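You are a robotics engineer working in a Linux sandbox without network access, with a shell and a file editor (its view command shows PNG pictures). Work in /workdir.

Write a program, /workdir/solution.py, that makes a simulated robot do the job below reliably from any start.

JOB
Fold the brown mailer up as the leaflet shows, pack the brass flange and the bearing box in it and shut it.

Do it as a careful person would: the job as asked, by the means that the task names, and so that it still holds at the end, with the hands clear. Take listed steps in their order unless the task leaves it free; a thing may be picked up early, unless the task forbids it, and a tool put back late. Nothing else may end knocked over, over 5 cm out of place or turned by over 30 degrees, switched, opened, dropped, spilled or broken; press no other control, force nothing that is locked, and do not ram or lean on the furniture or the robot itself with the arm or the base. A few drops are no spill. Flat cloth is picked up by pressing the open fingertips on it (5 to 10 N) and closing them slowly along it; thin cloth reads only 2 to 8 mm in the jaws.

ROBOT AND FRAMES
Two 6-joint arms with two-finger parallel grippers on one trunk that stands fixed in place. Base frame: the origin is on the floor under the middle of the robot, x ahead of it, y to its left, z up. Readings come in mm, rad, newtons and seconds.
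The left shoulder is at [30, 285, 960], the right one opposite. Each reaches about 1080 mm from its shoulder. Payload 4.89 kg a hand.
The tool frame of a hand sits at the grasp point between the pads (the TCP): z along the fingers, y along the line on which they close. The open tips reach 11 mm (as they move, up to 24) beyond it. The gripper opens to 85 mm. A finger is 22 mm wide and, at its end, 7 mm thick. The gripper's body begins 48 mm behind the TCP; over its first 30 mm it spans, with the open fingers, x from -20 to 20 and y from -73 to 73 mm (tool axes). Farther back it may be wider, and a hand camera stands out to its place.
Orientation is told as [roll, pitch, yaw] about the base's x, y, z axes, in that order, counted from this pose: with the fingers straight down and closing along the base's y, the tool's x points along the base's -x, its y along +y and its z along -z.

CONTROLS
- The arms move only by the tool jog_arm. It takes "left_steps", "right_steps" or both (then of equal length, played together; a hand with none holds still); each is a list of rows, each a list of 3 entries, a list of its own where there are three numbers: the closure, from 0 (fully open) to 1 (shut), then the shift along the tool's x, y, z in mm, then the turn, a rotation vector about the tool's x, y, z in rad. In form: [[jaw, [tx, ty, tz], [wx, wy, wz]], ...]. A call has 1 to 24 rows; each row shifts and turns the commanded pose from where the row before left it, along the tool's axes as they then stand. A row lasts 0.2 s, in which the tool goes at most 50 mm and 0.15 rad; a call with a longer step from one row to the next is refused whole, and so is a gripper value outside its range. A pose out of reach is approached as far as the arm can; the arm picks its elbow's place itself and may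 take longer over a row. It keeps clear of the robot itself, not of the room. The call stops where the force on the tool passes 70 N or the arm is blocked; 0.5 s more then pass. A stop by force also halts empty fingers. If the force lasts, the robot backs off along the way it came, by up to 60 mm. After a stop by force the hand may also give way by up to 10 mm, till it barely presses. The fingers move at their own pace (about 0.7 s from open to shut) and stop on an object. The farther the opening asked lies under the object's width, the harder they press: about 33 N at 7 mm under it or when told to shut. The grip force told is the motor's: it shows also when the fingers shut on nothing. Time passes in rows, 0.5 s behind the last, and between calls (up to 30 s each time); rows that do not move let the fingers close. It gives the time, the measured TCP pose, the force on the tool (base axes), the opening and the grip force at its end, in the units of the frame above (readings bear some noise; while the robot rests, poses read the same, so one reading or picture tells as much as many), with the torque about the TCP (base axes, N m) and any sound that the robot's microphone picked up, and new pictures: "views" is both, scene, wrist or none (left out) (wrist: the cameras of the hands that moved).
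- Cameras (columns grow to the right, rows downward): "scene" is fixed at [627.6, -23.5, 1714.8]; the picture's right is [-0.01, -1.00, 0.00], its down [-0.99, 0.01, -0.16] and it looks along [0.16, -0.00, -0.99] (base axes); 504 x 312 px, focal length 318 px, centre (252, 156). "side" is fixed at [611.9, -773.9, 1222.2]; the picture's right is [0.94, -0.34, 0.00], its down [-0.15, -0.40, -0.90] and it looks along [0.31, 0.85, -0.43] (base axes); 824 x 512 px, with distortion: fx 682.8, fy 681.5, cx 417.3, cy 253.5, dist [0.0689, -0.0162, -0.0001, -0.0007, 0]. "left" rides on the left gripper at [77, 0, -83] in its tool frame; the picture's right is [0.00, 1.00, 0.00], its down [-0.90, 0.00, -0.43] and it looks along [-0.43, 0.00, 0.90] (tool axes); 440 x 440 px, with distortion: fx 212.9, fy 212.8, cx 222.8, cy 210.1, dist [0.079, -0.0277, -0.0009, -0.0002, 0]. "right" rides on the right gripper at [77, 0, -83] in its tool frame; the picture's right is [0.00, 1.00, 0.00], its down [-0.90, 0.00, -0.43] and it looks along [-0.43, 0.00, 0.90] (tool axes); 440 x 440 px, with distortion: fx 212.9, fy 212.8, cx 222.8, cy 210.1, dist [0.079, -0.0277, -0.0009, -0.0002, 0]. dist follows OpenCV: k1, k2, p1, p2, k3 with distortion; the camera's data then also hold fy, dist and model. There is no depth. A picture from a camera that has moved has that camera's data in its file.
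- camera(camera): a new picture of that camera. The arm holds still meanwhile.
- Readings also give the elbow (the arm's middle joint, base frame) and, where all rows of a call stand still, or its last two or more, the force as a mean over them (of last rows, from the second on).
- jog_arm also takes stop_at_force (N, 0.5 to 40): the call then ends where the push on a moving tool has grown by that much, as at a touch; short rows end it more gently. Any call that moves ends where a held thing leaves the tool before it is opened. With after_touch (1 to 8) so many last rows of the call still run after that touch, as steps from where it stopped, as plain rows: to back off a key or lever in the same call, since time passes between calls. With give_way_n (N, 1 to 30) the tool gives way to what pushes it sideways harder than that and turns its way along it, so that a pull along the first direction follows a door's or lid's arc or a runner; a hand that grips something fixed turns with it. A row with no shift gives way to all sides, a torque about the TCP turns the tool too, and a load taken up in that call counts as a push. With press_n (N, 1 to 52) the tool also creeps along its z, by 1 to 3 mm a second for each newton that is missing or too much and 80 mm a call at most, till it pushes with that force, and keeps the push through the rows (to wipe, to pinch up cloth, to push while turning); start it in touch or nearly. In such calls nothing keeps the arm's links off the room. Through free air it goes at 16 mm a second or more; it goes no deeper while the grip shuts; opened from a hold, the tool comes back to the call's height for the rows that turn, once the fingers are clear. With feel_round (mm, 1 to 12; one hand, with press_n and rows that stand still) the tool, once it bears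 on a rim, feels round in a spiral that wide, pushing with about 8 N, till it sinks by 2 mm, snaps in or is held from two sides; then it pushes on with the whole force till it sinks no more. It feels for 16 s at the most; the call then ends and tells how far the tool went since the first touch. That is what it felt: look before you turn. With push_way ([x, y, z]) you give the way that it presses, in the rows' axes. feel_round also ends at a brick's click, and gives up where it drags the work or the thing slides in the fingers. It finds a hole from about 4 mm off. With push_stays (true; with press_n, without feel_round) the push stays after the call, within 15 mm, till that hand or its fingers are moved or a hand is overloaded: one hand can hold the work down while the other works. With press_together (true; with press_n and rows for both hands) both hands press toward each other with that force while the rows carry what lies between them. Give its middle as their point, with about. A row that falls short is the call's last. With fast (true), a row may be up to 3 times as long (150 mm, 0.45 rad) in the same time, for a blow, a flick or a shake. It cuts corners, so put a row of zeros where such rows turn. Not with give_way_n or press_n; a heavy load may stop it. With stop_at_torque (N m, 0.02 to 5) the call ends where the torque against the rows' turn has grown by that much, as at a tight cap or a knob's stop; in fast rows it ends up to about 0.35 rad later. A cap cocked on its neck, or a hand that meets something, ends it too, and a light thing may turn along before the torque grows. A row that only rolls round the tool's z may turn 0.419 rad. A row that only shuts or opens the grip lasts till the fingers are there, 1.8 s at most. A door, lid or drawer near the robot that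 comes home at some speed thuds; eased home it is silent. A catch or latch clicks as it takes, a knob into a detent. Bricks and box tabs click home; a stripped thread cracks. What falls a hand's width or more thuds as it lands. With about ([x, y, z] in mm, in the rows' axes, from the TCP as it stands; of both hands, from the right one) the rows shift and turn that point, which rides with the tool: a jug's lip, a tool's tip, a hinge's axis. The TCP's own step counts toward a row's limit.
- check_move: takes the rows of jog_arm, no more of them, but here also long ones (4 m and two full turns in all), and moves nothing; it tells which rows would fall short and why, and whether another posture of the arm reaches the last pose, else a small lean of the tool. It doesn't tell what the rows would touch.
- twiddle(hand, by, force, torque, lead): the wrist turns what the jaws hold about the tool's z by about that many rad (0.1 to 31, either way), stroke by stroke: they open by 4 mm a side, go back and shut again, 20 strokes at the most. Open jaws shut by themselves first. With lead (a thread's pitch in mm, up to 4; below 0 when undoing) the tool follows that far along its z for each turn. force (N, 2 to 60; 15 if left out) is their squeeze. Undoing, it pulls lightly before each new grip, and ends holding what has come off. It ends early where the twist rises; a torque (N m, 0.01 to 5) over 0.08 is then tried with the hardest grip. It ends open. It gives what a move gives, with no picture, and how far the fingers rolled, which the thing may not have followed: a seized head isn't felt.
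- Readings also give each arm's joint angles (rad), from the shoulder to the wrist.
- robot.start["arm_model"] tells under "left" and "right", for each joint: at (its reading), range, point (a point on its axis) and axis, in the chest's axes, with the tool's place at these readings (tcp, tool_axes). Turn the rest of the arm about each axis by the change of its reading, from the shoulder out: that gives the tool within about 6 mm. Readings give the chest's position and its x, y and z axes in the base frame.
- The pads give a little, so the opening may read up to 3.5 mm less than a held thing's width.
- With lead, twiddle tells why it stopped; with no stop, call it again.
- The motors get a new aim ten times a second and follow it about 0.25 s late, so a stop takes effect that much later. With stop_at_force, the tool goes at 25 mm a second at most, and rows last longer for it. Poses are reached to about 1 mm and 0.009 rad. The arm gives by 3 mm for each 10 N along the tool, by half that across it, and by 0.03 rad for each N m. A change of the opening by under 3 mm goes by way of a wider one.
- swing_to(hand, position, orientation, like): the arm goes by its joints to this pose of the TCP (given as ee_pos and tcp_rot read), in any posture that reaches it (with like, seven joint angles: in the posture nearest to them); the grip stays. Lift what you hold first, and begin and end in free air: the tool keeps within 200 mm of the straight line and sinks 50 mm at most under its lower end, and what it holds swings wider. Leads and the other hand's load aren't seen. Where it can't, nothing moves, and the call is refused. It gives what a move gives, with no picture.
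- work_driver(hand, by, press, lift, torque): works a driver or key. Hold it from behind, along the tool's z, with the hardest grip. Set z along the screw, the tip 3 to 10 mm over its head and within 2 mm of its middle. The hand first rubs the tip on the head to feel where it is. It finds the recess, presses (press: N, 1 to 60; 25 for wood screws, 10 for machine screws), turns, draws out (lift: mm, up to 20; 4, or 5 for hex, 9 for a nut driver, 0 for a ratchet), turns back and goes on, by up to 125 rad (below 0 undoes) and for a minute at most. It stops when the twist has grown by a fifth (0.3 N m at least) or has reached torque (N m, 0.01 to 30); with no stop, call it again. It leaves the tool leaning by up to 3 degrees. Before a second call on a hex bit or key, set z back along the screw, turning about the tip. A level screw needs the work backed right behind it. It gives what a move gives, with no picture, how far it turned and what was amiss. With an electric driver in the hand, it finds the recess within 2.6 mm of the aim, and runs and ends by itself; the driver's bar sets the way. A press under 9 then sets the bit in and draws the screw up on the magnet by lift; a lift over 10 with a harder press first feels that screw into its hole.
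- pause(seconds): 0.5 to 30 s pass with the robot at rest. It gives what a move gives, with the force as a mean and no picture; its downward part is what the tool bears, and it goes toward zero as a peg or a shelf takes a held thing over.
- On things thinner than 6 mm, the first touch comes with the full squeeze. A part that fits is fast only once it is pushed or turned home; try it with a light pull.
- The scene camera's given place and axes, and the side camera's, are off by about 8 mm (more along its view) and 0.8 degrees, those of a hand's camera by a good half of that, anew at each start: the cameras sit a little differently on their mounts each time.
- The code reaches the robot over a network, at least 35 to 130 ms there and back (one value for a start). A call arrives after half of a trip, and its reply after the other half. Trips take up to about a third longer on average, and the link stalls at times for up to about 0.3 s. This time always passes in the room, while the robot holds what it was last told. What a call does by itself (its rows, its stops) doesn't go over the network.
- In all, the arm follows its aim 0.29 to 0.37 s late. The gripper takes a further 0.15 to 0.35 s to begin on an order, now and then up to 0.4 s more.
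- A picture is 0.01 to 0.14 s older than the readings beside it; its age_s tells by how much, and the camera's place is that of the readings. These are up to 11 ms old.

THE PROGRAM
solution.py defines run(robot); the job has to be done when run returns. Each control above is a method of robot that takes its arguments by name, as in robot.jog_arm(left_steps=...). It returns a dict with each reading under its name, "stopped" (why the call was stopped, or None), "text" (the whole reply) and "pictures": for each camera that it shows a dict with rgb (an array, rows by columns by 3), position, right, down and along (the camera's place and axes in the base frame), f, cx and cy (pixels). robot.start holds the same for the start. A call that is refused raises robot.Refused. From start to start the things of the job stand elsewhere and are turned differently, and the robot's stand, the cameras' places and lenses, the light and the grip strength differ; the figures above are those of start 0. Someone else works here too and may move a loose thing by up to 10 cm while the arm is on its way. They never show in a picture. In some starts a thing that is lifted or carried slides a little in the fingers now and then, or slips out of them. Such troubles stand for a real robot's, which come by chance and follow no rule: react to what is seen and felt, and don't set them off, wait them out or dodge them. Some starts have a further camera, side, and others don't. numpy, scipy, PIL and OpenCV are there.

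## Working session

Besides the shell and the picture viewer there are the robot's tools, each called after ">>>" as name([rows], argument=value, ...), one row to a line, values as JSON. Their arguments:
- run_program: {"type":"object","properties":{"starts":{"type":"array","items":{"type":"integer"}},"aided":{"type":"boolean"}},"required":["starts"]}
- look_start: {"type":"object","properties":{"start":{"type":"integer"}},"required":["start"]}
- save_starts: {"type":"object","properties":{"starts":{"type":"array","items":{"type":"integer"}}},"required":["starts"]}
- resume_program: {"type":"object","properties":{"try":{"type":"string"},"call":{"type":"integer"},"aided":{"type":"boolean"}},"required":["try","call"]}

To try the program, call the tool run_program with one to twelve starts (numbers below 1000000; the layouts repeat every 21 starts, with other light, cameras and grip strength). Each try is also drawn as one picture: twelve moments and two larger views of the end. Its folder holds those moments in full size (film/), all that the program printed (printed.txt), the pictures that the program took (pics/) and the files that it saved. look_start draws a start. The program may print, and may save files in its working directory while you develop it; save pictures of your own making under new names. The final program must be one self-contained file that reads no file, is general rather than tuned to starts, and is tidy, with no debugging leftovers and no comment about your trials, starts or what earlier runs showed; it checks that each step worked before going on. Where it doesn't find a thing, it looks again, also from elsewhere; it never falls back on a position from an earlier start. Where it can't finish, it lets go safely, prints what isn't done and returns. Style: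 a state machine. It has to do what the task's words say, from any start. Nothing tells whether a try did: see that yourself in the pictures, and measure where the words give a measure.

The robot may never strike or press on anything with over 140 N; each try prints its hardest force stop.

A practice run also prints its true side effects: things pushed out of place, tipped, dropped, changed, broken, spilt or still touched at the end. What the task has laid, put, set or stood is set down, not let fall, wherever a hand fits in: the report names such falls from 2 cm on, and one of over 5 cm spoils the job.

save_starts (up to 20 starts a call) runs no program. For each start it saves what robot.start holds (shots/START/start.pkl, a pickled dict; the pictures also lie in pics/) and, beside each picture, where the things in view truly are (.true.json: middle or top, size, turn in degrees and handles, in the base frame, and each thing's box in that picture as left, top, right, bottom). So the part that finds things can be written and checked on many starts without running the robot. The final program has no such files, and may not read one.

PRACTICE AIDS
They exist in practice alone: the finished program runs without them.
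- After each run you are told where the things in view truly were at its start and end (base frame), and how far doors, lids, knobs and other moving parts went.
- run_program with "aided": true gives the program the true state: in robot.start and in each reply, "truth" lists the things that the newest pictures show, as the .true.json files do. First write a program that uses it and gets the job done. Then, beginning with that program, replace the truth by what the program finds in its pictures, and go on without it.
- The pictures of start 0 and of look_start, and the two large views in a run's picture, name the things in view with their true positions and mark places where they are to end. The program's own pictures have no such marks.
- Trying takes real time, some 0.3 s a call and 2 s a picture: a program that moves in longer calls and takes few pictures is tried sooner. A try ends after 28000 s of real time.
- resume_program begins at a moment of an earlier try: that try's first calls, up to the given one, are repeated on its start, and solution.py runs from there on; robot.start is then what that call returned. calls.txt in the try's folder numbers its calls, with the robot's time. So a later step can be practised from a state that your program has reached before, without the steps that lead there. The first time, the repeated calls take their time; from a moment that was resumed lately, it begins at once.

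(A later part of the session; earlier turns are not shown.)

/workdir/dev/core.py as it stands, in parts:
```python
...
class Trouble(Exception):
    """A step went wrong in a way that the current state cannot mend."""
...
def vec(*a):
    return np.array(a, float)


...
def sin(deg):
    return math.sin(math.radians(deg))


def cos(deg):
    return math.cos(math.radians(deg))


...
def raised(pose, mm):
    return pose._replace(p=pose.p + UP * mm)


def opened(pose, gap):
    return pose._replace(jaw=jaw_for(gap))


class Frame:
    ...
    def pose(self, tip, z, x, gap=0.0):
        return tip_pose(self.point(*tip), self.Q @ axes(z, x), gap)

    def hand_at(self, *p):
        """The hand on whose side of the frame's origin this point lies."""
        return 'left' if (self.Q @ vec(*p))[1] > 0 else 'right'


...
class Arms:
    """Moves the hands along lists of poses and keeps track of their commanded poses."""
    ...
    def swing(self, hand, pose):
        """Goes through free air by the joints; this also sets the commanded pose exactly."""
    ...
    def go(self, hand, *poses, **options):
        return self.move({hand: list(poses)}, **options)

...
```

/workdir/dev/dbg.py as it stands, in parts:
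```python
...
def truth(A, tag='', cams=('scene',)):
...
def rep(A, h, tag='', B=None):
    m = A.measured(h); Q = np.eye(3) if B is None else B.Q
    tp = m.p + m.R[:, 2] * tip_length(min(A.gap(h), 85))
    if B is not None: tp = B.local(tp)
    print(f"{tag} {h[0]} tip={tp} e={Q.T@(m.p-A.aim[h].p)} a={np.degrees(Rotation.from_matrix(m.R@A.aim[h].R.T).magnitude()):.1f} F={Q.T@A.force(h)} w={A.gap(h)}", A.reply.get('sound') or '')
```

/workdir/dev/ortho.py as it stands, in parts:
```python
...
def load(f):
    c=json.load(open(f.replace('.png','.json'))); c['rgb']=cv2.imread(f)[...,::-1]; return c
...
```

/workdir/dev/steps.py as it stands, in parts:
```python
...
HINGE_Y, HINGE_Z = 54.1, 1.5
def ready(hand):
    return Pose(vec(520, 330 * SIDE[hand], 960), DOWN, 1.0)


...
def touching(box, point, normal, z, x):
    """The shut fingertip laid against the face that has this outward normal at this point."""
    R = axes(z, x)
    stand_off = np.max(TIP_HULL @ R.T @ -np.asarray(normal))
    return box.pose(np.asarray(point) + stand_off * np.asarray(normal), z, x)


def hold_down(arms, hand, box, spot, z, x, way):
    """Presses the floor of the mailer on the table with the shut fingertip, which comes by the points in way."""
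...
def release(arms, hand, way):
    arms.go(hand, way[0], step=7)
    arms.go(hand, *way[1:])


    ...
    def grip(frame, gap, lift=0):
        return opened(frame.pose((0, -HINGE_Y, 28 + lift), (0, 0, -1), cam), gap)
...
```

```bash
cd /workdir; ls; ls runs; cat dev/core.py; cat dev/dbg.py
```

```text
dev
pics
runs
shots
solution.py
start0
view
002_start0
003_start0
004_start0
005_start0
006_start0
007_start0
008_start8
009_start8
010_start8
011_start8
012_start8
013_start8
014_start8
015_start8
016_start8
017_start8
018_start8
import math
from collections import namedtuple

import cv2
import numpy as np
from scipy.spatial.transform import Rotation

HANDS = ('left', 'right')
SIDE = {'left': 1, 'right': -1}          # sign of base y on each hand's side
TABLE = 740.0                            # height of the table top
DOWN = np.diag([-1.0, 1.0, -1.0])        # tool axes with the fingers straight down
UP = np.array([0.0, 0.0, 1.0])

Pose = namedtuple('Pose', 'p R jaw')


class Trouble(Exception):
    """A step went wrong in a way that the current state cannot mend."""


# ---------------------------------------------------------------- geometry

def vec(*a):
    return np.array(a, float)


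def unit(v):
    return np.asarray(v, float) / np.linalg.norm(v)


def sin(deg):
    return math.sin(math.radians(deg))


def cos(deg):
    return math.cos(math.radians(deg))


def wrap(deg, period=360.0):
    return (deg + period / 2) % period - period / 2


def turn(axis, deg):
    return cv2.Rodrigues(unit(axis) * math.radians(deg))[0]


def axes(z, x):
    """Tool axes with the fingers along z and the camera as near to x as can be."""
    z = unit(z)
    x = unit(np.asarray(x, float) - z * np.dot(x, z))
    return np.stack([x, np.cross(z, x), z], 1)


def jaw_for(gap):
    return float(np.clip(1 - gap / 85, 0, 1))


def tip_length(gap):
    """How far the fingertips reach beyond the TCP at this opening."""
    return math.sqrt(57.15 ** 2 - (gap / 2 - 5.44) ** 2) - 32.56


def tip_pose(tip, R, gap=0.0):
    """The pose that puts the middle between the fingertips at tip."""
    return Pose(np.asarray(tip, float) - R[:, 2] * tip_length(gap), R, jaw_for(gap))


def backed(pose, mm):
    return pose._replace(p=pose.p - pose.R[:, 2] * mm)


def raised(pose, mm):
    return pose._replace(p=pose.p + UP * mm)


def opened(pose, gap):
    return pose._replace(jaw=jaw_for(gap))


class Frame:
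    """A place on the table top: origin and turn about the vertical."""

    def __init__(self, x, y, yaw):
        self.origin, self.yaw, self.Q = vec(x, y, TABLE), wrap(yaw), turn(UP, yaw)

    def point(self, *p):
        return self.origin + self.Q @ vec(*p)

    def local(self, p):
        return (np.asarray(p, float) - self.origin) @ self.Q

    def pose(self, tip, z, x, gap=0.0):
        return tip_pose(self.point(*tip), self.Q @ axes(z, x), gap)

    def hand_at(self, *p):
        """The hand on whose side of the frame's origin this point lies."""
        return 'left' if (self.Q @ vec(*p))[1] > 0 else 'right'


# ---------------------------------------------------------------- the arms

class Arms:
    """Moves the hands along lists of poses and keeps track of their commanded poses."""

    def __init__(self, robot):
        self.robot, self.reply = robot, robot.start
        self.aim = {h: self.measured(h) for h in HANDS}

    def measured(self, hand):
        R = Rotation.from_euler('xyz', self.reply[hand + '_tcp_rot']).as_matrix() @ DOWN
        return Pose(vec(*self.reply[hand + '_ee_pos']), R, jaw_for(self.gap(hand)))

    def gap(self, hand):
        return float(self.reply[hand + '_grip_width'])

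    def force(self, hand):
        return vec(*self.reply[hand + '_contact_force'])

    def swing(self, hand, pose):
        """Goes through free air by the joints; this also sets the commanded pose exactly."""
        rpy = Rotation.from_matrix(pose.R @ DOWN.T).as_euler('xyz')
        self.reply = self.robot.swing_to(hand=hand, position=pose.p.tolist(), orientation=rpy.tolist(),
                                         like=self.reply[hand + '_joint angles'])
        self.aim[hand] = pose._replace(jaw=self.aim[hand].jaw)
        if self.reply['stopped']:
            self.aim[hand] = self.measured(hand)
            raise Trouble(f"{hand} hand: {self.reply['stopped']}")

    def _rows(self, paths, step, twist):
        """Cuts the paths into poses one row apart, the hands in step with each other."""
        rows = {h: [] for h in paths}
        last = {h: self.aim[h] for h in paths}
        for goals in zip(*paths.values()):
            goals = dict(zip(paths, goals))
            spin = {h: Rotation.from_matrix(last[h].R.T @ g.R).as_rotvec() for h, g in goals.items()}
            n = max(max(np.linalg.norm(g.p - last[h].p) / step, np.linalg.norm(spin[h]) / twist)
                    for h, g in goals.items())
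            n = max(1, math.ceil(n - 1e-6))
            for h, g in goals.items():
                for k in np.arange(1, n + 1) / n:
                    rows[h].append(Pose(last[h].p + (g.p - last[h].p) * k,
                                        last[h].R @ cv2.Rodrigues(spin[h] * k)[0], g.jaw))
            last = goals
        return rows

    def move(self, paths, step=45.0, twist=0.14, rest=0, **options):
        """paths: hand -> list of poses. Returns True if a force limit in options ended the move."""
        rows = self._rows(paths, step, twist)
        for h in rows:
            rows[h] += rows[h][-1:] * rest
        count, done, restarts = len(next(iter(rows.values()))), 0, 0
        while done < count:
            part = {h: rows[h][done:done + 24] for h in rows}
            steps = {h + '_steps': [[b.jaw, (a.R.T @ (b.p - a.p)).tolist(),
                                     Rotation.from_matrix(a.R.T @ b.R).as_rotvec().tolist()]
                                    for a, b in zip([self.aim[h]] + part[h], part[h])] for h in part}
            self.reply = self.robot.jog_arm(views='none', **steps, **options)
            why = self.reply['stopped']
            if not why:
                self.aim.update({h: part[h][-1] for h in part})
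                done += 24
                continue
            print('STOP', why)
            for h in part:
                self.aim[h] = self.measured(h)._replace(jaw=part[h][0].jaw)
            if 'as was asked' in why:
                return True
            restarts += 1
            if 'left the tool' not in why or restarts > 3:
                raise Trouble(why)
            row = int(why.split('row')[1].split()[0].strip(':(,'))
            rows = self._rows({h: rows[h][done + row - 1:] for h in rows}, step, twist)
            count, done = len(next(iter(rows.values()))), 0
        return False

    def go(self, hand, *poses, **options):
        return self.move({hand: list(poses)}, **options)

    def grip(self, hand, gap, rest=2):
        self.go(hand, opened(self.aim[hand], gap), rest=rest)

# ---- dev only
np.set_printoptions(suppress=True, precision=1)
TR = {}
def truth(A, tag='', cams=('scene',)):
    seen = {}
    for c in cams:
        r = A.robot.camera(camera=c)
        for t in r.get('truth', []): seen[t['name'].replace('brown mailer', '').strip()] = t
    TR.update(seen)
    m = seen.get('')
    ab = lambda n: ''.join(w[0] for w in n.split()) + ('g' if n.endswith('wing') else '')
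    print(' ', tag, f"t={A.reply['clock']:.0f}", (m['centre'], m['yaw'], m['tilt']) if m else None, ' '.join(f"{ab(n)}={t['now']:.0f}" for n, t in sorted(seen.items()) if 'now' in t and abs(t['now']) > 1))
    m = TR['']
    return Frame(m['centre'][0], m['centre'][1], m['yaw'])
def rep(A, h, tag='', B=None):
    m = A.measured(h); Q = np.eye(3) if B is None else B.Q
    tp = m.p + m.R[:, 2] * tip_length(min(A.gap(h), 85))
    if B is not None: tp = B.local(tp)
    print(f"{tag} {h[0]} tip={tp} e={Q.T@(m.p-A.aim[h].p)} a={np.degrees(Rotation.from_matrix(m.R@A.aim[h].R.T).magnitude()):.1f} F={Q.T@A.force(h)} w={A.gap(h)}", A.reply.get('sound') or '')
```

```bash
cd /workdir; cat dev/steps.py; cat dev/m1.py; cat dev/m2.py; tail -5 runs/018_start8/calls.txt
```

```text
# ---------------------------------------------------------------- the mailer

HINGE_Y, HINGE_Z = 54.1, 1.5


def ready(hand):
    return Pose(vec(520, 330 * SIDE[hand], 960), DOWN, 1.0)


OUTLINE = [(0, -113), (85, -113), (109, -109.5), (134.5, -95.5), (134.5, -55.5), (154, -55.5), (211, -48.5), (211, 48.5),
           (154, 55.5), (134.5, 55.5), (134.5, 95.5), (109, 109.5), (78, 114), (106, 129), (126, 160), (126, 195), (77, 213),
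           (75, 250), (57, 270), (0, 270)]
OUTLINE = np.array(OUTLINE + [(-x, y) for x, y in OUTLINE[::-1]], np.float32)
PRESS_SPOTS = np.array([(x, y, 0) for x in range(-190, 191, 10) for y in range(-90, 251, 10)
                        if cv2.pointPolygonTest(OUTLINE, (x, y), True) >= 22], float)
MIDDLE = vec(0, 50, 0)


def in_reach(hand, tips, z):
    wrists = np.asarray(tips) - 290 * unit(z)
    return np.hypot(wrists[..., 0] - 60, wrists[..., 1] - 420 * SIDE[hand]) < 880


def plan_drag(box, shift, spin, edge, lean):
    """Fingertip paths, as far apart as can be, that shift and turn the blank so. The fingers slip, so they go farther."""
    ks = np.linspace(-0.5, 0.5, 7)
    tips = np.stack([box.point(*MIDDLE) + shift * (0.5 + k / 0.8)
                     + (PRESS_SPOTS - MIDDLE) @ turn(UP, box.yaw + spin * (0.5 + k / 0.78)).T for k in ks], 1)
    on_table = (tips[..., 0] > edge + 20).all(1)
    left, right = (tips[on_table & in_reach(h, tips, lean[h]).all(1)] for h in HANDS)
    if not len(left) or not len(right):
        return 0, None
    between = left[:, None, [0, -1]] - right[None, :, [0, -1]]
    span = np.linalg.norm(between[:, :, 0], axis=-1)
    span[(between[..., 1] < np.maximum(130, 0.9 * np.abs(between[..., 0]))).any(-1)] = 0
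    i, j = np.unravel_index(np.argmax(span), span.shape)
    return span[i, j], {'left': left[i], 'right': right[j]}


def drag_stroke(arms, box, goal, edge):
    """One stroke of two fingertips pressed on the flat blank, toward the goal."""
    spin = wrap(goal.yaw - box.yaw)
    target = goal.point(*MIDDLE)
    if abs(spin) > 12:
        target[0] = max(target[0], edge + 105)
    shift = target - box.point(*MIDDLE)
    shift *= min(1.0, 90 / max(np.linalg.norm(shift), 1e-6))
    spin = float(np.clip(spin, -46, 46))
    lean = {h: vec(0.3, -0.2 * SIDE[h], -1) for h in HANDS}
    for share, least in ((1, 260), (0.6, 240), (0.3, 200), (0, 130)):
        span, path = plan_drag(box, shift, spin * share, edge, lean)
        if span >= least:
            break
    else:
        raise Trouble('the blank is out of reach')
    print('drag', shift, spin * share, span, box.local(path['left'][3]), box.local(path['right'][3]))

    def run(points, **options):
        arms.move({h: [tip_pose(path[h][k] + UP * z, axes(lean[h], (-1, 0, 0))) for k, z in points] for h in HANDS},
                  **options)
    run([(0, 80), (0, 16)])
    run([(0, -3)], step=7)
    run([(k, -3) for k in range(1, 7)], step=20)
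    run([(-1, 16), (-1, 80)])


TIP_HULL = np.array([(sx * x, sy * y, z) for sx in (-1, 1) for sy in (-1, 1)
                     for x, y, z in ((7, 7, 0), (10, 8, -1.2), (11, 13, -6))], float)


def touching(box, point, normal, z, x):
    """The shut fingertip laid against the face that has this outward normal at this point."""
    R = axes(z, x)
    stand_off = np.max(TIP_HULL @ R.T @ -np.asarray(normal))
    return box.pose(np.asarray(point) + stand_off * np.asarray(normal), z, x)


def hold_down(arms, hand, box, spot, z, x, way):
    """Presses the floor of the mailer on the table with the shut fingertip, which comes by the points in way."""
    touch = touching(box, (*spot, 3), UP, z, x)
    way = [box.pose(p, z, x) for p in way] + [raised(touch, 8)]
    arms.go(hand, opened(arms.aim[hand], 0))
    arms.swing(hand, way[0])
    arms.go(hand, *way[1:])
    arms.go(hand, backed(raised(touch, -10), -2), step=5, rest=1)
    aside = arms.force(hand) * (1, 1, 0)
    arms.go(hand, arms.aim[hand]._replace(p=arms.aim[hand].p + 0.2 * aside), rest=1)
    rep(arms, hand, 'hold', box)
    return way[::-1]


def release(arms, hand, way):
    arms.go(hand, way[0], step=7)
    arms.go(hand, *way[1:])


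def raise_wall(arms, box, wall, top=150):
    """Folds up the front (wall = -1) or back (+1) wall, whose near end lies beyond the table's edge."""
    end = -1 if box.Q[0, 0] > 0 else 1
    worker, holder = box.hand_at(0, wall, 0), box.hand_at(0, -wall, 0)
    if wall > 0:
        hold = hold_down(arms, holder, box, (-5 * end, -36), (0, sin(50), -cos(50)), (end, 0, 0),
                         [(-5 * end, -110, 130), (-5 * end, -45, 40)])
        length, x = 216, 60
        spiral = [(a, 190 + a / 10) for a in range(0, 90, 8)] + [(90, 50)]
    else:
        hold = hold_down(arms, holder, box, (-35 * end, 26), (0, sin(8), -cos(8)), (0, -1, 0),
                         [(230 * end, 150, 170), (230 * end, -20, 130), (-35 * end, -10, 90), (-35 * end, 22, 30)])
        length, x, spiral = 59, 64, [(a, 44) for a in range(0, 90, 15)]
    z, cam = (-0.15 * end, -wall * sin(48), -cos(48)), (end, 0, 0)

    def at(angle, r):
        along, outward = vec(0, wall * cos(angle), sin(angle)), vec(0, wall * sin(angle), -cos(angle))
        return touching(box, vec(end * x, wall * HINGE_Y, HINGE_Z) + r * along + 1.5 * outward, outward, z, cam)
    beside = box.pose((end * x, wall * (HINGE_Y + length + 18), -36), z, cam)
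    under = box.pose((end * x, wall * (HINGE_Y + spiral[0][1]), -36), z, cam)
    arms.go(worker, opened(arms.aim[worker], 0))
    arms.swing(worker, raised(beside, 180))
    arms.go(worker, raised(beside, 52))
    if arms.go(worker, beside, step=5, stop_at_force=12):
        raise Trouble('the finger met the table')
    arms.go(worker, under, step=20)
    rep(arms, worker, 'under', box)
    arms.go(worker, *[at(a, r) for a, r in spiral], step=20)
    rep(arms, worker, 'up', box); truth(arms, 'up', ('side',))
    r = spiral[-1][1]
    arms.go(worker, *[at(a, r) for a in np.linspace(90, top, 9)], rest=2)
    arms.reply = arms.robot.pause(seconds=6)
    rep(arms, worker, 'over', box); truth(arms, 'over', ('side',))
    arms.go(worker, *[at(a, r) for a in np.linspace(top, 70, 7)], backed(at(70, r), 30), raised(backed(at(70, r), 130), 20), step=25)
    truth(arms, 'free', ('side',))
    release(arms, holder, hold)
    for h in (worker, holder):
        arms.swing(h, ready(h))


def pinch_and_place(arms, box, goal):
    hand = box.hand_at(0, -1, 0)
    cam = (-1 if box.Q[0, 0] > 0 else 1, 0, 0)

    def grip(frame, gap, lift=0):
        return opened(frame.pose((0, -HINGE_Y, 28 + lift), (0, 0, -1), cam), gap)
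    arms.go(hand, opened(arms.aim[hand], 44))
    arms.swing(hand, grip(box, 44, 130))
    arms.go(hand, grip(box, 44), step=25)
    arms.grip(hand, 0)
    rep(arms, hand, 'pinch', box)
    spin = wrap(goal.yaw - box.yaw)
    way = [Frame(*(box.origin + (goal.origin - box.origin) * k)[:2], box.yaw + spin * k) for k in np.linspace(0, 1, 16)]
    arms.go(hand, *[grip(f, 0, 2) for f in way], grip(goal, 0), rest=1)
    arms.grip(hand, 30)
    arms.go(hand, grip(goal, 30, 130), step=30)
    arms.swing(hand, ready(hand))


EAR_X = 84.8


def fold_ears(arms, box, end, top=146):
    """Folds in the two ears at one end (end = sign of X)."""
    worker, holder = box.hand_at(end, 0, 0), box.hand_at(-end, 0, 0)
    hold = hold_down(arms, holder, box, (-10 * end, -3), (end * sin(20), sin(5), -cos(20)), (0, -1, 0),
                     [(-70 * end, -40, 170), (-20 * end, -8, 70)])
    z, cam = (-end * sin(55), 0, -cos(55)), (0, -1, 0)
    arms.go(worker, opened(arms.aim[worker], 0))
    for wall in (1, -1):
        def at(angle):
            along, outward = vec(end * cos(angle), -wall * sin(angle), 0), vec(end * sin(angle), wall * cos(angle), 0)
            return touching(box, vec(end * EAR_X, wall * (HINGE_Y + 2), 22) + 31 * along + 1.5 * outward, outward, z, cam)
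        first = at(-30)
        outside = first._replace(p=first.p + box.Q @ vec(end * 55, wall * 5, 8))
        if wall > 0:
            arms.swing(worker, raised(backed(outside, 40), 110))
        arms.go(worker, backed(outside, 30), outside, first, step=30)
        arms.go(worker, *[at(a) for a in np.linspace(-30, top, 15)[1:]], rest=2)
        arms.reply = arms.robot.pause(seconds=5)
        rep(arms, worker, 'ear', box); truth(arms, 'over', ('side',))
        arms.go(worker, *[at(a) for a in np.linspace(top, 65, 6)], backed(at(65), 75), step=30)
        truth(arms, 'free', ('side',))
    arms.go(worker, raised(arms.aim[worker], 100))
    release(arms, holder, hold)
    for h in (worker, holder):
        arms.swing(h, ready(h))

def run(robot):
    A = Arms(robot)
    edge = lambda y: 583
    for h in HANDS: A.swing(h, Pose(vec(600, 200 * SIDE[h], 900), DOWN, 0))
    goal = Frame(edge(0) + 32, -20, 0)
    for i in range(10):
        B = truth(A, 'drag')
        if abs(wrap(B.yaw - goal.yaw)) < 2.5 and abs(B.origin[0] - goal.origin[0]) < 5 and abs(B.origin[1] - goal.origin[1]) < 40: break
        drag_stroke(A, B, goal, 583)
    else: return
    for h in HANDS: A.swing(h, ready(h))
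    B = truth(A, 'ready')
    raise_wall(A, B, 1)
    B = truth(A, 'back')
    raise_wall(A, B, -1)
    B = truth(A, 'front')
    pinch_and_place(A, B, Frame(edge(0) + 22, 0, -90))
    B = truth(A, 'A', ('scene', 'left', 'right'))

def run(robot):
    A = Arms(robot)
    B = truth(A, 'ready')
    B = truth(A, 'back')
    if TR['back wall']['now'] < 65: return
    raise_wall(A, B, -1)
    B = truth(A, 'front')
    if TR['front wall']['now'] < 70: return
    pinch_and_place(A, B, Frame(583 + 22, 0, -90))
    B = truth(A, 'A', ('scene', 'side'))
    fold_ears(A, B, 1)
    B = truth(A, 'A', ('scene', 'side'))
    fold_ears(A, B, -1)
    B = truth(A, 'A', ('scene', 'side'))
140 257.3 s jog_arm
141 259.4 s swing_to
142 260.7 s swing_to
143 260.9 s camera
144 261.0 s camera
Horizontal forward tool needs flipped wrist (wrist1 limit 273; wrist3 +-175) => pinch-rotate dropped. Use hold + tilted finger (spiral from under tuck end / wall edge). Table edge is parallel to y. Start 8 edge x~583.
dev build: cat dev/core.py dev/dbg.py dev/steps.py dev/mN.py > solution.py ; dev/fake.py = kinematic check
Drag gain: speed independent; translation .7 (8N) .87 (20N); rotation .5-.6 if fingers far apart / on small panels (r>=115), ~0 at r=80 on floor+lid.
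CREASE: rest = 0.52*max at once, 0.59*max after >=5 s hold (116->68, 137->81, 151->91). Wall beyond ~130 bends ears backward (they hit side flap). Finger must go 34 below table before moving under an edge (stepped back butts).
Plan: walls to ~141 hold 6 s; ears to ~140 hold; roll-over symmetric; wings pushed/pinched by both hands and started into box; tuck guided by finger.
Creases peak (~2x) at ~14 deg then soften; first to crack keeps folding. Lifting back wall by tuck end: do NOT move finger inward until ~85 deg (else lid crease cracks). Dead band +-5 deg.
```

```bash
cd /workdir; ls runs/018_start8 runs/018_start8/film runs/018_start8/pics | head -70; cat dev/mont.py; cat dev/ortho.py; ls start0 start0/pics
```

```text
runs/018_start8:
calls.txt
film
film.png
pics
printed.txt
solution.py

runs/018_start8/film:
00_48s.png
01_66s.png
02_77s.png
03_96s.png
04_101s.png
05_115s.png
06_137s.png
07_156s.png
08_185s.png
09_213s.png
10_237s.png
11_261s.png

runs/018_start8/pics:
077_scene.json
077_scene.png
078_scene.json
078_scene.png
093_side.json
093_side.png
098_side.json
098_side.png
100_side.json
100_side.png
106_scene.json
106_scene.png
116_scene.json
116_scene.png
117_side.json
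117_side.png
130_side.json
130_side.png
132_side.json
132_side.png
137_side.json
137_side.png
139_side.json
139_side.png
146_scene.json
146_scene.png
147_side.json
147_side.png
159_side.json
159_side.png
162_side.json
162_side.png
166_side.json
166_side.png
169_side.json
169_side.png
175_scene.json
175_scene.png
176_side.json
176_side.png
import sys, cv2, numpy as np
def montage(files, out, cols=4, scale=1.0, labels=None):
    ims=[]
    for i,f in enumerate(files):
        im=cv2.imread(f) if isinstance(f,str) else f
        if scale!=1: im=cv2.resize(im,None,fx=scale,fy=scale,interpolation=cv2.INTER_AREA if scale<1 else cv2.INTER_CUBIC)
        im=im.copy()
        lab=labels[i] if labels else (f.split('/')[-1] if isinstance(f,str) else str(i))
        cv2.putText(im,str(lab),(4,16),0,0.5,(0,255,255),1)
        ims.append(im)
    H=max(i.shape[0] for i in ims);W=max(i.shape[1] for i in ims)
    rows=(len(ims)+cols-1)//cols
    o=np.zeros((rows*H,cols*W,3),np.uint8)
    for k,im in enumerate(ims):
        r,c=divmod(k,cols);o[r*H:r*H+im.shape[0],c*W:c*W+im.shape[1]]=im
    cv2.imwrite(out,o)
if __name__=='__main__':
    montage(sys.argv[4:],sys.argv[1],int(sys.argv[2]),float(sys.argv[3]))
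import json, cv2, numpy as np
def load(f):
    c=json.load(open(f.replace('.png','.json'))); c['rgb']=cv2.imread(f)[...,::-1]; return c
def project(c,P):
    d=P-np.array(c['position']); z=d@np.array(c['along']); x=d@np.array(c['right'])/z; y=d@np.array(c['down'])/z
    if 'dist' in c:
        k1,k2,p1,p2,k3=c['dist']; r=x*x+y*y; r=np.minimum(r,3); s=1+k1*r+k2*r*r+k3*r**3
        x,y=x*s+2*p1*x*y+p2*(r+2*x*x), y*s+p1*(r+2*y*y)+2*p2*x*y
    return np.stack([c['f']*x+c['cx'],c.get('fy',c['f'])*y+c['cy']],-1)
def ortho(c,ctr,yaw,x0,x1,y0,y1,s,z=743):
    a=np.radians(yaw); X,Y=np.meshgrid(np.arange(x0,x1,1/s),np.arange(y1,y0,-1/s))
    P=np.stack([ctr[0]+X*np.cos(a)-Y*np.sin(a),ctr[1]+X*np.sin(a)+Y*np.cos(a),X*0+z],-1)
    uv=project(c,P).astype(np.float32)
    im=cv2.remap(np.ascontiguousarray(c['rgb'][...,::-1]),uv[...,0],uv[...,1],cv2.INTER_CUBIC)
    for x in range(-300,301,20):
        if x0<x<x1: cv2.line(im,(int((x-x0)*s),0),(int((x-x0)*s),10),(0,255,255)); cv2.putText(im,str(x),(int((x-x0)*s)-12,22),0,0.4,(0,255,255))
        if y0<x<y1: cv2.line(im,(0,int((y1-x)*s)),(10,int((y1-x)*s)),(0,255,255)); cv2.putText(im,str(x),(12,int((y1-x)*s)+4),0,0.4,(0,255,255))
        for y in range(-300,301,20): cv2.circle(im,(int((x-x0)*s),int((y1-y)*s)),1,(0,255,255),-1)
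    return im
start0:
pics

start0/pics:
000_left.json
000_left.png
000_right.json
000_right.png
000_scene.json
000_scene.png
000_side.json
000_side.png
```

View /workdir/runs/018_start8/pics/176_side.png

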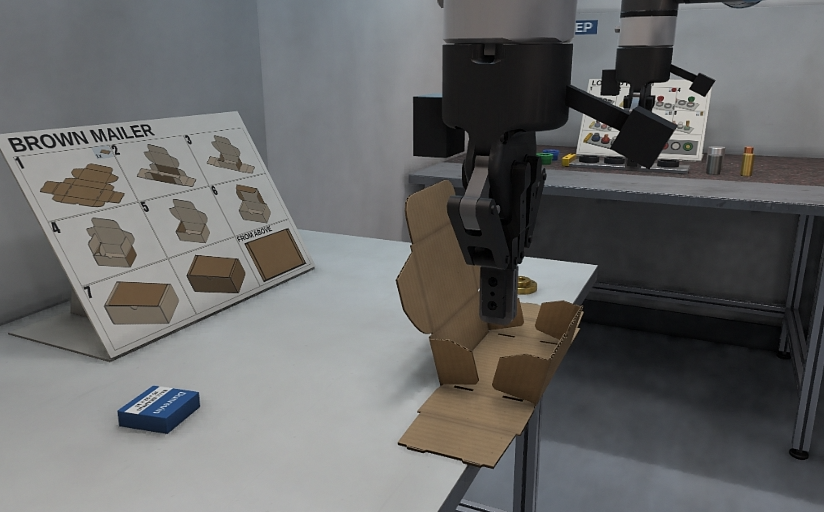

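```bash
cd /workdir; grep -E "t=" runs/018_start8/printed.txt | cut -c1-170; grep -E "t=" runs/017_start8/printed.txt | cut -c1-170 | head -12; ls runs/018_start8/pics/*.json | head -2; python3 -c "
import json;print(json.load(open('shots/8/pics/000_scene.true.json')))" | cut -c1-1500
```

```text
  ready t=96 ([615.0, -22.0, 741.0], 1.0, 0) bw=81 fw=1 tf=1
  back t=96 ([615.0, -22.0, 741.0], 1.0, 0) bw=81 fw=1 tf=1
  up t=118 ([616.0, -22.0, 741.0], 1.0, 0) bw=81 fw=72
  over t=128 ([616.0, -20.0, 741.0], 0.0, 0) bw=81 fw=140 lfe=-12 rfe=-12
  free t=132 ([616.0, -21.0, 741.0], 0.0, 0) bw=81 fw=82
  front t=144 ([615.0, -21.0, 741.0], 0.0, 0) bw=81 fw=82 tf=1
  A t=162 ([604.0, -2.0, 741.0], -90.0, 0) 
  over t=185 ([605.0, -2.0, 741.0], -90.0, 0) bw=78 fw=82 rbe=138
  free t=188 ([605.0, -2.0, 741.0], -90.0, 0) bw=76 fw=82 rbe=81
  over t=202 ([605.0, -2.0, 741.0], -90.0, 0) bw=76 fw=79 rbe=81 rfe=142
  free t=205 ([605.0, -2.0, 741.0], -90.0, 0) bw=76 fw=76 rbe=81 rfe=84
  A t=213 ([605.0, -2.0, 741.0], -90.0, 0) rbe=81 rfe=84
  over t=235 ([605.0, -2.0, 741.0], -90.0, 0) bw=78 fw=76 lbe=141 rbe=81 rfe=84
  free t=238 ([605.0, -2.0, 741.0], -90.0, 0) bw=76 fw=76 lbe=83 rbe=81 rfe=84
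  over t=250 ([605.0, -2.0, 741.0], -90.0, 0) bw=76 fw=80 lbe=83 lfe=142 rbe=81 rfe=84
  free t=252 ([605.0, -2.0, 741.0], -90.0, 0) bw=76 fw=77 lbe=83 lfe=83 rbe=81 rfe=84
  A t=261 ([605.0, -3.0, 741.0], -90.0, 0) lbe=83 lfe=83 rbe=81 rfe=84
  ready t=50 ([615.0, -21.0, 742.0], 1.0, 0) 
  up t=74 ([616.0, -21.0, 741.0], 1.0, 0) bw=86 fw=2 tf=1
  over t=84 ([616.0, -22.0, 741.0], 1.0, 0) bw=142 fw=2 lbe=-14 l=-8 tf=1
  free t=88 ([616.0, -21.0, 741.0], 1.0, 0) bw=82 fw=2 tf=1
  back t=96 ([615.0, -22.0, 741.0], 1.0, 0) bw=81 fw=1 tf=1
  up t=117 ([618.0, -35.0, 741.0], -10.0, 0) bw=162 fw=72 lbe=-78 low=-1 l=-37 rbe=-78 tf=-97
  over t=127 ([618.0, -27.0, 741.0], -15.0, 0) bw=163 fw=121 lbe=-79 low=-1 l=-43 rbe=-79 tf=-93
  free t=131 ([618.0, -28.0, 741.0], -15.0, 0) bw=163 fw=71 lbe=-79 low=-1 l=-41 rbe=-79 tf=-94
  front t=140 ([619.0, -24.0, 741.0], -13.0, 0) bw=97 fw=70 lbe=-45 low=-1 l=-13 tf=-58
  A t=159 ([607.0, 0.0, 741.0], -90.0, 0) lbe=-45 rbe=-45
  over t=182 ([607.0, 0.0, 741.0], -90.0, 0) bw=90 fw=71 lbe=-45 l=-15 rbe=-46
  free t=185 ([607.0, 0.0, 741.0], -90.0, 0) bw=90 fw=71 lbe=-45 l=-15 rbe=-46
runs/018_start8/pics/077_scene.json
runs/018_start8/pics/078_scene.json
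{'time_s': 0.0, 'things': [{'name': 'brown mailer', 'centre': [761.0, -11.0, 741.0], 'size': [176.0, 108.0, 3.0], 'yaw': -74.0, 'tilt': 0, 'foot_top_z': [740.0, 743.0], 'box': [220, 128, 277, 168]}, {'name': 'brass flange', 'centre': [670.0, -281.0, 748.0], 'size': [54.0, 54.0, 17.0], 'yaw': 34.0, 'tilt': 0, 'foot_top_z': [740.0, 757.0], 'box': [319, 176, 336, 193]}, {'name': 'brown mailer inside', 'top': [765.0, -9.0, 743.0], 'size': [132.0, 81.0], 'yaw': -74.0}, {'name': 'bearing box', 'centre': [901.0, 258.0, 749.0], 'size': [56.0, 56.0, 18.0], 'yaw': 98.0, 'tilt': 0, 'foot_top_z': [740.0, 758.0], 'box': [166, 89, 184, 107]}, {'name': 'brown mailer left inner wall', 'centre': [710.0, 165.0, 741.0], 'handles': [[704.0, 186.0, 741.0]], 'moves': 'turns', 'axis': [0.96, 0.28, 0.0], 'pivot': [718.0, 137.0, 741.0], 'now': 0.0, 'shut_open': [90.0, 0.0], 'box': [183, 140, 204, 172]}, {'name': 'brown mailer left wall top', 'centre': [719.0, 134.0, 741.0], 'moves': 'turns', 'axis': [0.96, 0.28, 0.0], 'pivot': [720.0, 131.0, 741.0], 'now': 0.0, 'shut_open': [90.0, 0.0], 'box': [200, 140, 206, 170]}, {'name': 'brown mailer left outer wall', 'centre': [728.0, 103.0, 741.0], 'moves': 'turns', 'axis': [0.96, 0.28, 0.0], 'pivot': [737.0, 74.0, 741.0], 'now': -0.0, 'shut_open': [90.0, 0.0], 'box': [202, 136, 224, 171]}, {'name': 'brown mailer left front ear', 'centre': [652.0, 70.0, 741.0], 'handles': [[651.0, 89.0, 741.0]], 'moves': 'turns', 'axis': [0.96, 0.28, 0.0], 'pivot': [657.0, 47.
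```

```bash
cd /workdir; cat >> dev/steps.py <<'EOF'


SIDE_X, WALL_TOP = 88.2, 60.5


def fold_side(arms, box, end):
    """Raises the side wall at one end and rolls its inner half over, into the slots."""
    worker, holder = box.hand_at(end, 0, 0), box.hand_at(-end, 0, 0)
    hold = hold_down(arms, holder, box, (-36 * end, -5), (end * sin(14), sin(4), -cos(14)), (-end, 0, 0),
                     [(-80 * end, -30, 170), (-50 * end, -9, 70)])
    z, cam = (-end * sin(48), 0.15, -cos(48)), (0, -1, 0)

    def at(angle, r, y=-46):
        along, outward = vec(end * cos(angle), 0, sin(angle)), vec(end * sin(angle), 0, -cos(angle))
        return touching(box, vec(end * SIDE_X, y, HINGE_Z) + r * along + 1.5 * outward, outward, z, cam)

    def astride(tilt, x, height, gap):
        inward = vec(-end * cos(tilt), 0, sin(tilt))
        return box.pose(vec(end * x, -10, height) + inward * gap / 2, (-end * sin(tilt), 0, -cos(tilt)), cam, gap)
    beside = box.pose((end * 232, -46, -36), z, cam)
    arms.go(worker, opened(arms.aim[worker], 0))
    arms.swing(worker, raised(beside, 180))
    arms.go(worker, raised(beside, 52))
    if arms.go(worker, beside, step=5, stop_at_force=12):
        raise Trouble('the finger met the table')
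    arms.go(worker, box.pose((end * 190, -46, -36), z, cam), step=20)
    rep(arms, worker, 'under', box)
    arms.go(worker, *[at(a, 100) for a in range(0, 61, 10)], at(72, 88, -25), at(72, 78, -10), step=20)
    rep(arms, worker, 'up', box); truth(arms, 'up', ('side',))
    arms.grip(worker, 52)
    for p in ((60, 104, 54, 52), (60, 90, 52, 52), (45, 90, 48, 52), (30, 90, 42, 52), (18, 90, 35, 52), (8, 90, 28, 52),
              (6, 90, 26, 40), (4, 90, 26, 28)):
        arms.go(worker, astride(*p), step=10, twist=0.08, rest=2)
        rep(arms, worker, str(p), box); truth(arms, 'roll', ('side',))
    release(arms, holder, hold)
    for p in ((2, 90, 26, 18), (0, 90, 26, 10)):
        arms.go(worker, astride(*p), step=10, twist=0.08, rest=3)
        rep(arms, worker, str(p), box); truth(arms, 'roll', ('side',))
    arms.grip(worker, 2, rest=4)
    print(arms.reply['text'])
    rep(arms, worker, 'pinch', box); truth(arms, 'pinch', ('side',))
    arms.grip(worker, 30)
    arms.go(worker, raised(arms.aim[worker], 60), step=25)
    truth(arms, 'free', ('side',))
    arms.go(worker, raised(arms.aim[worker], 70))
    for h in (worker, holder):
        arms.swing(h, ready(h))
EOF
cat > dev/m3.py <<'EOF'

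def run(robot):
    A = Arms(robot)
    B = truth(A, 'A', ('scene', 'side'))
    fold_side(A, B, 1)
    B = truth(A, 'A', ('scene', 'side'))
EOF
cat dev/core.py dev/dbg.py dev/steps.py dev/m3.py > solution.py
```

```text
(no output)
```

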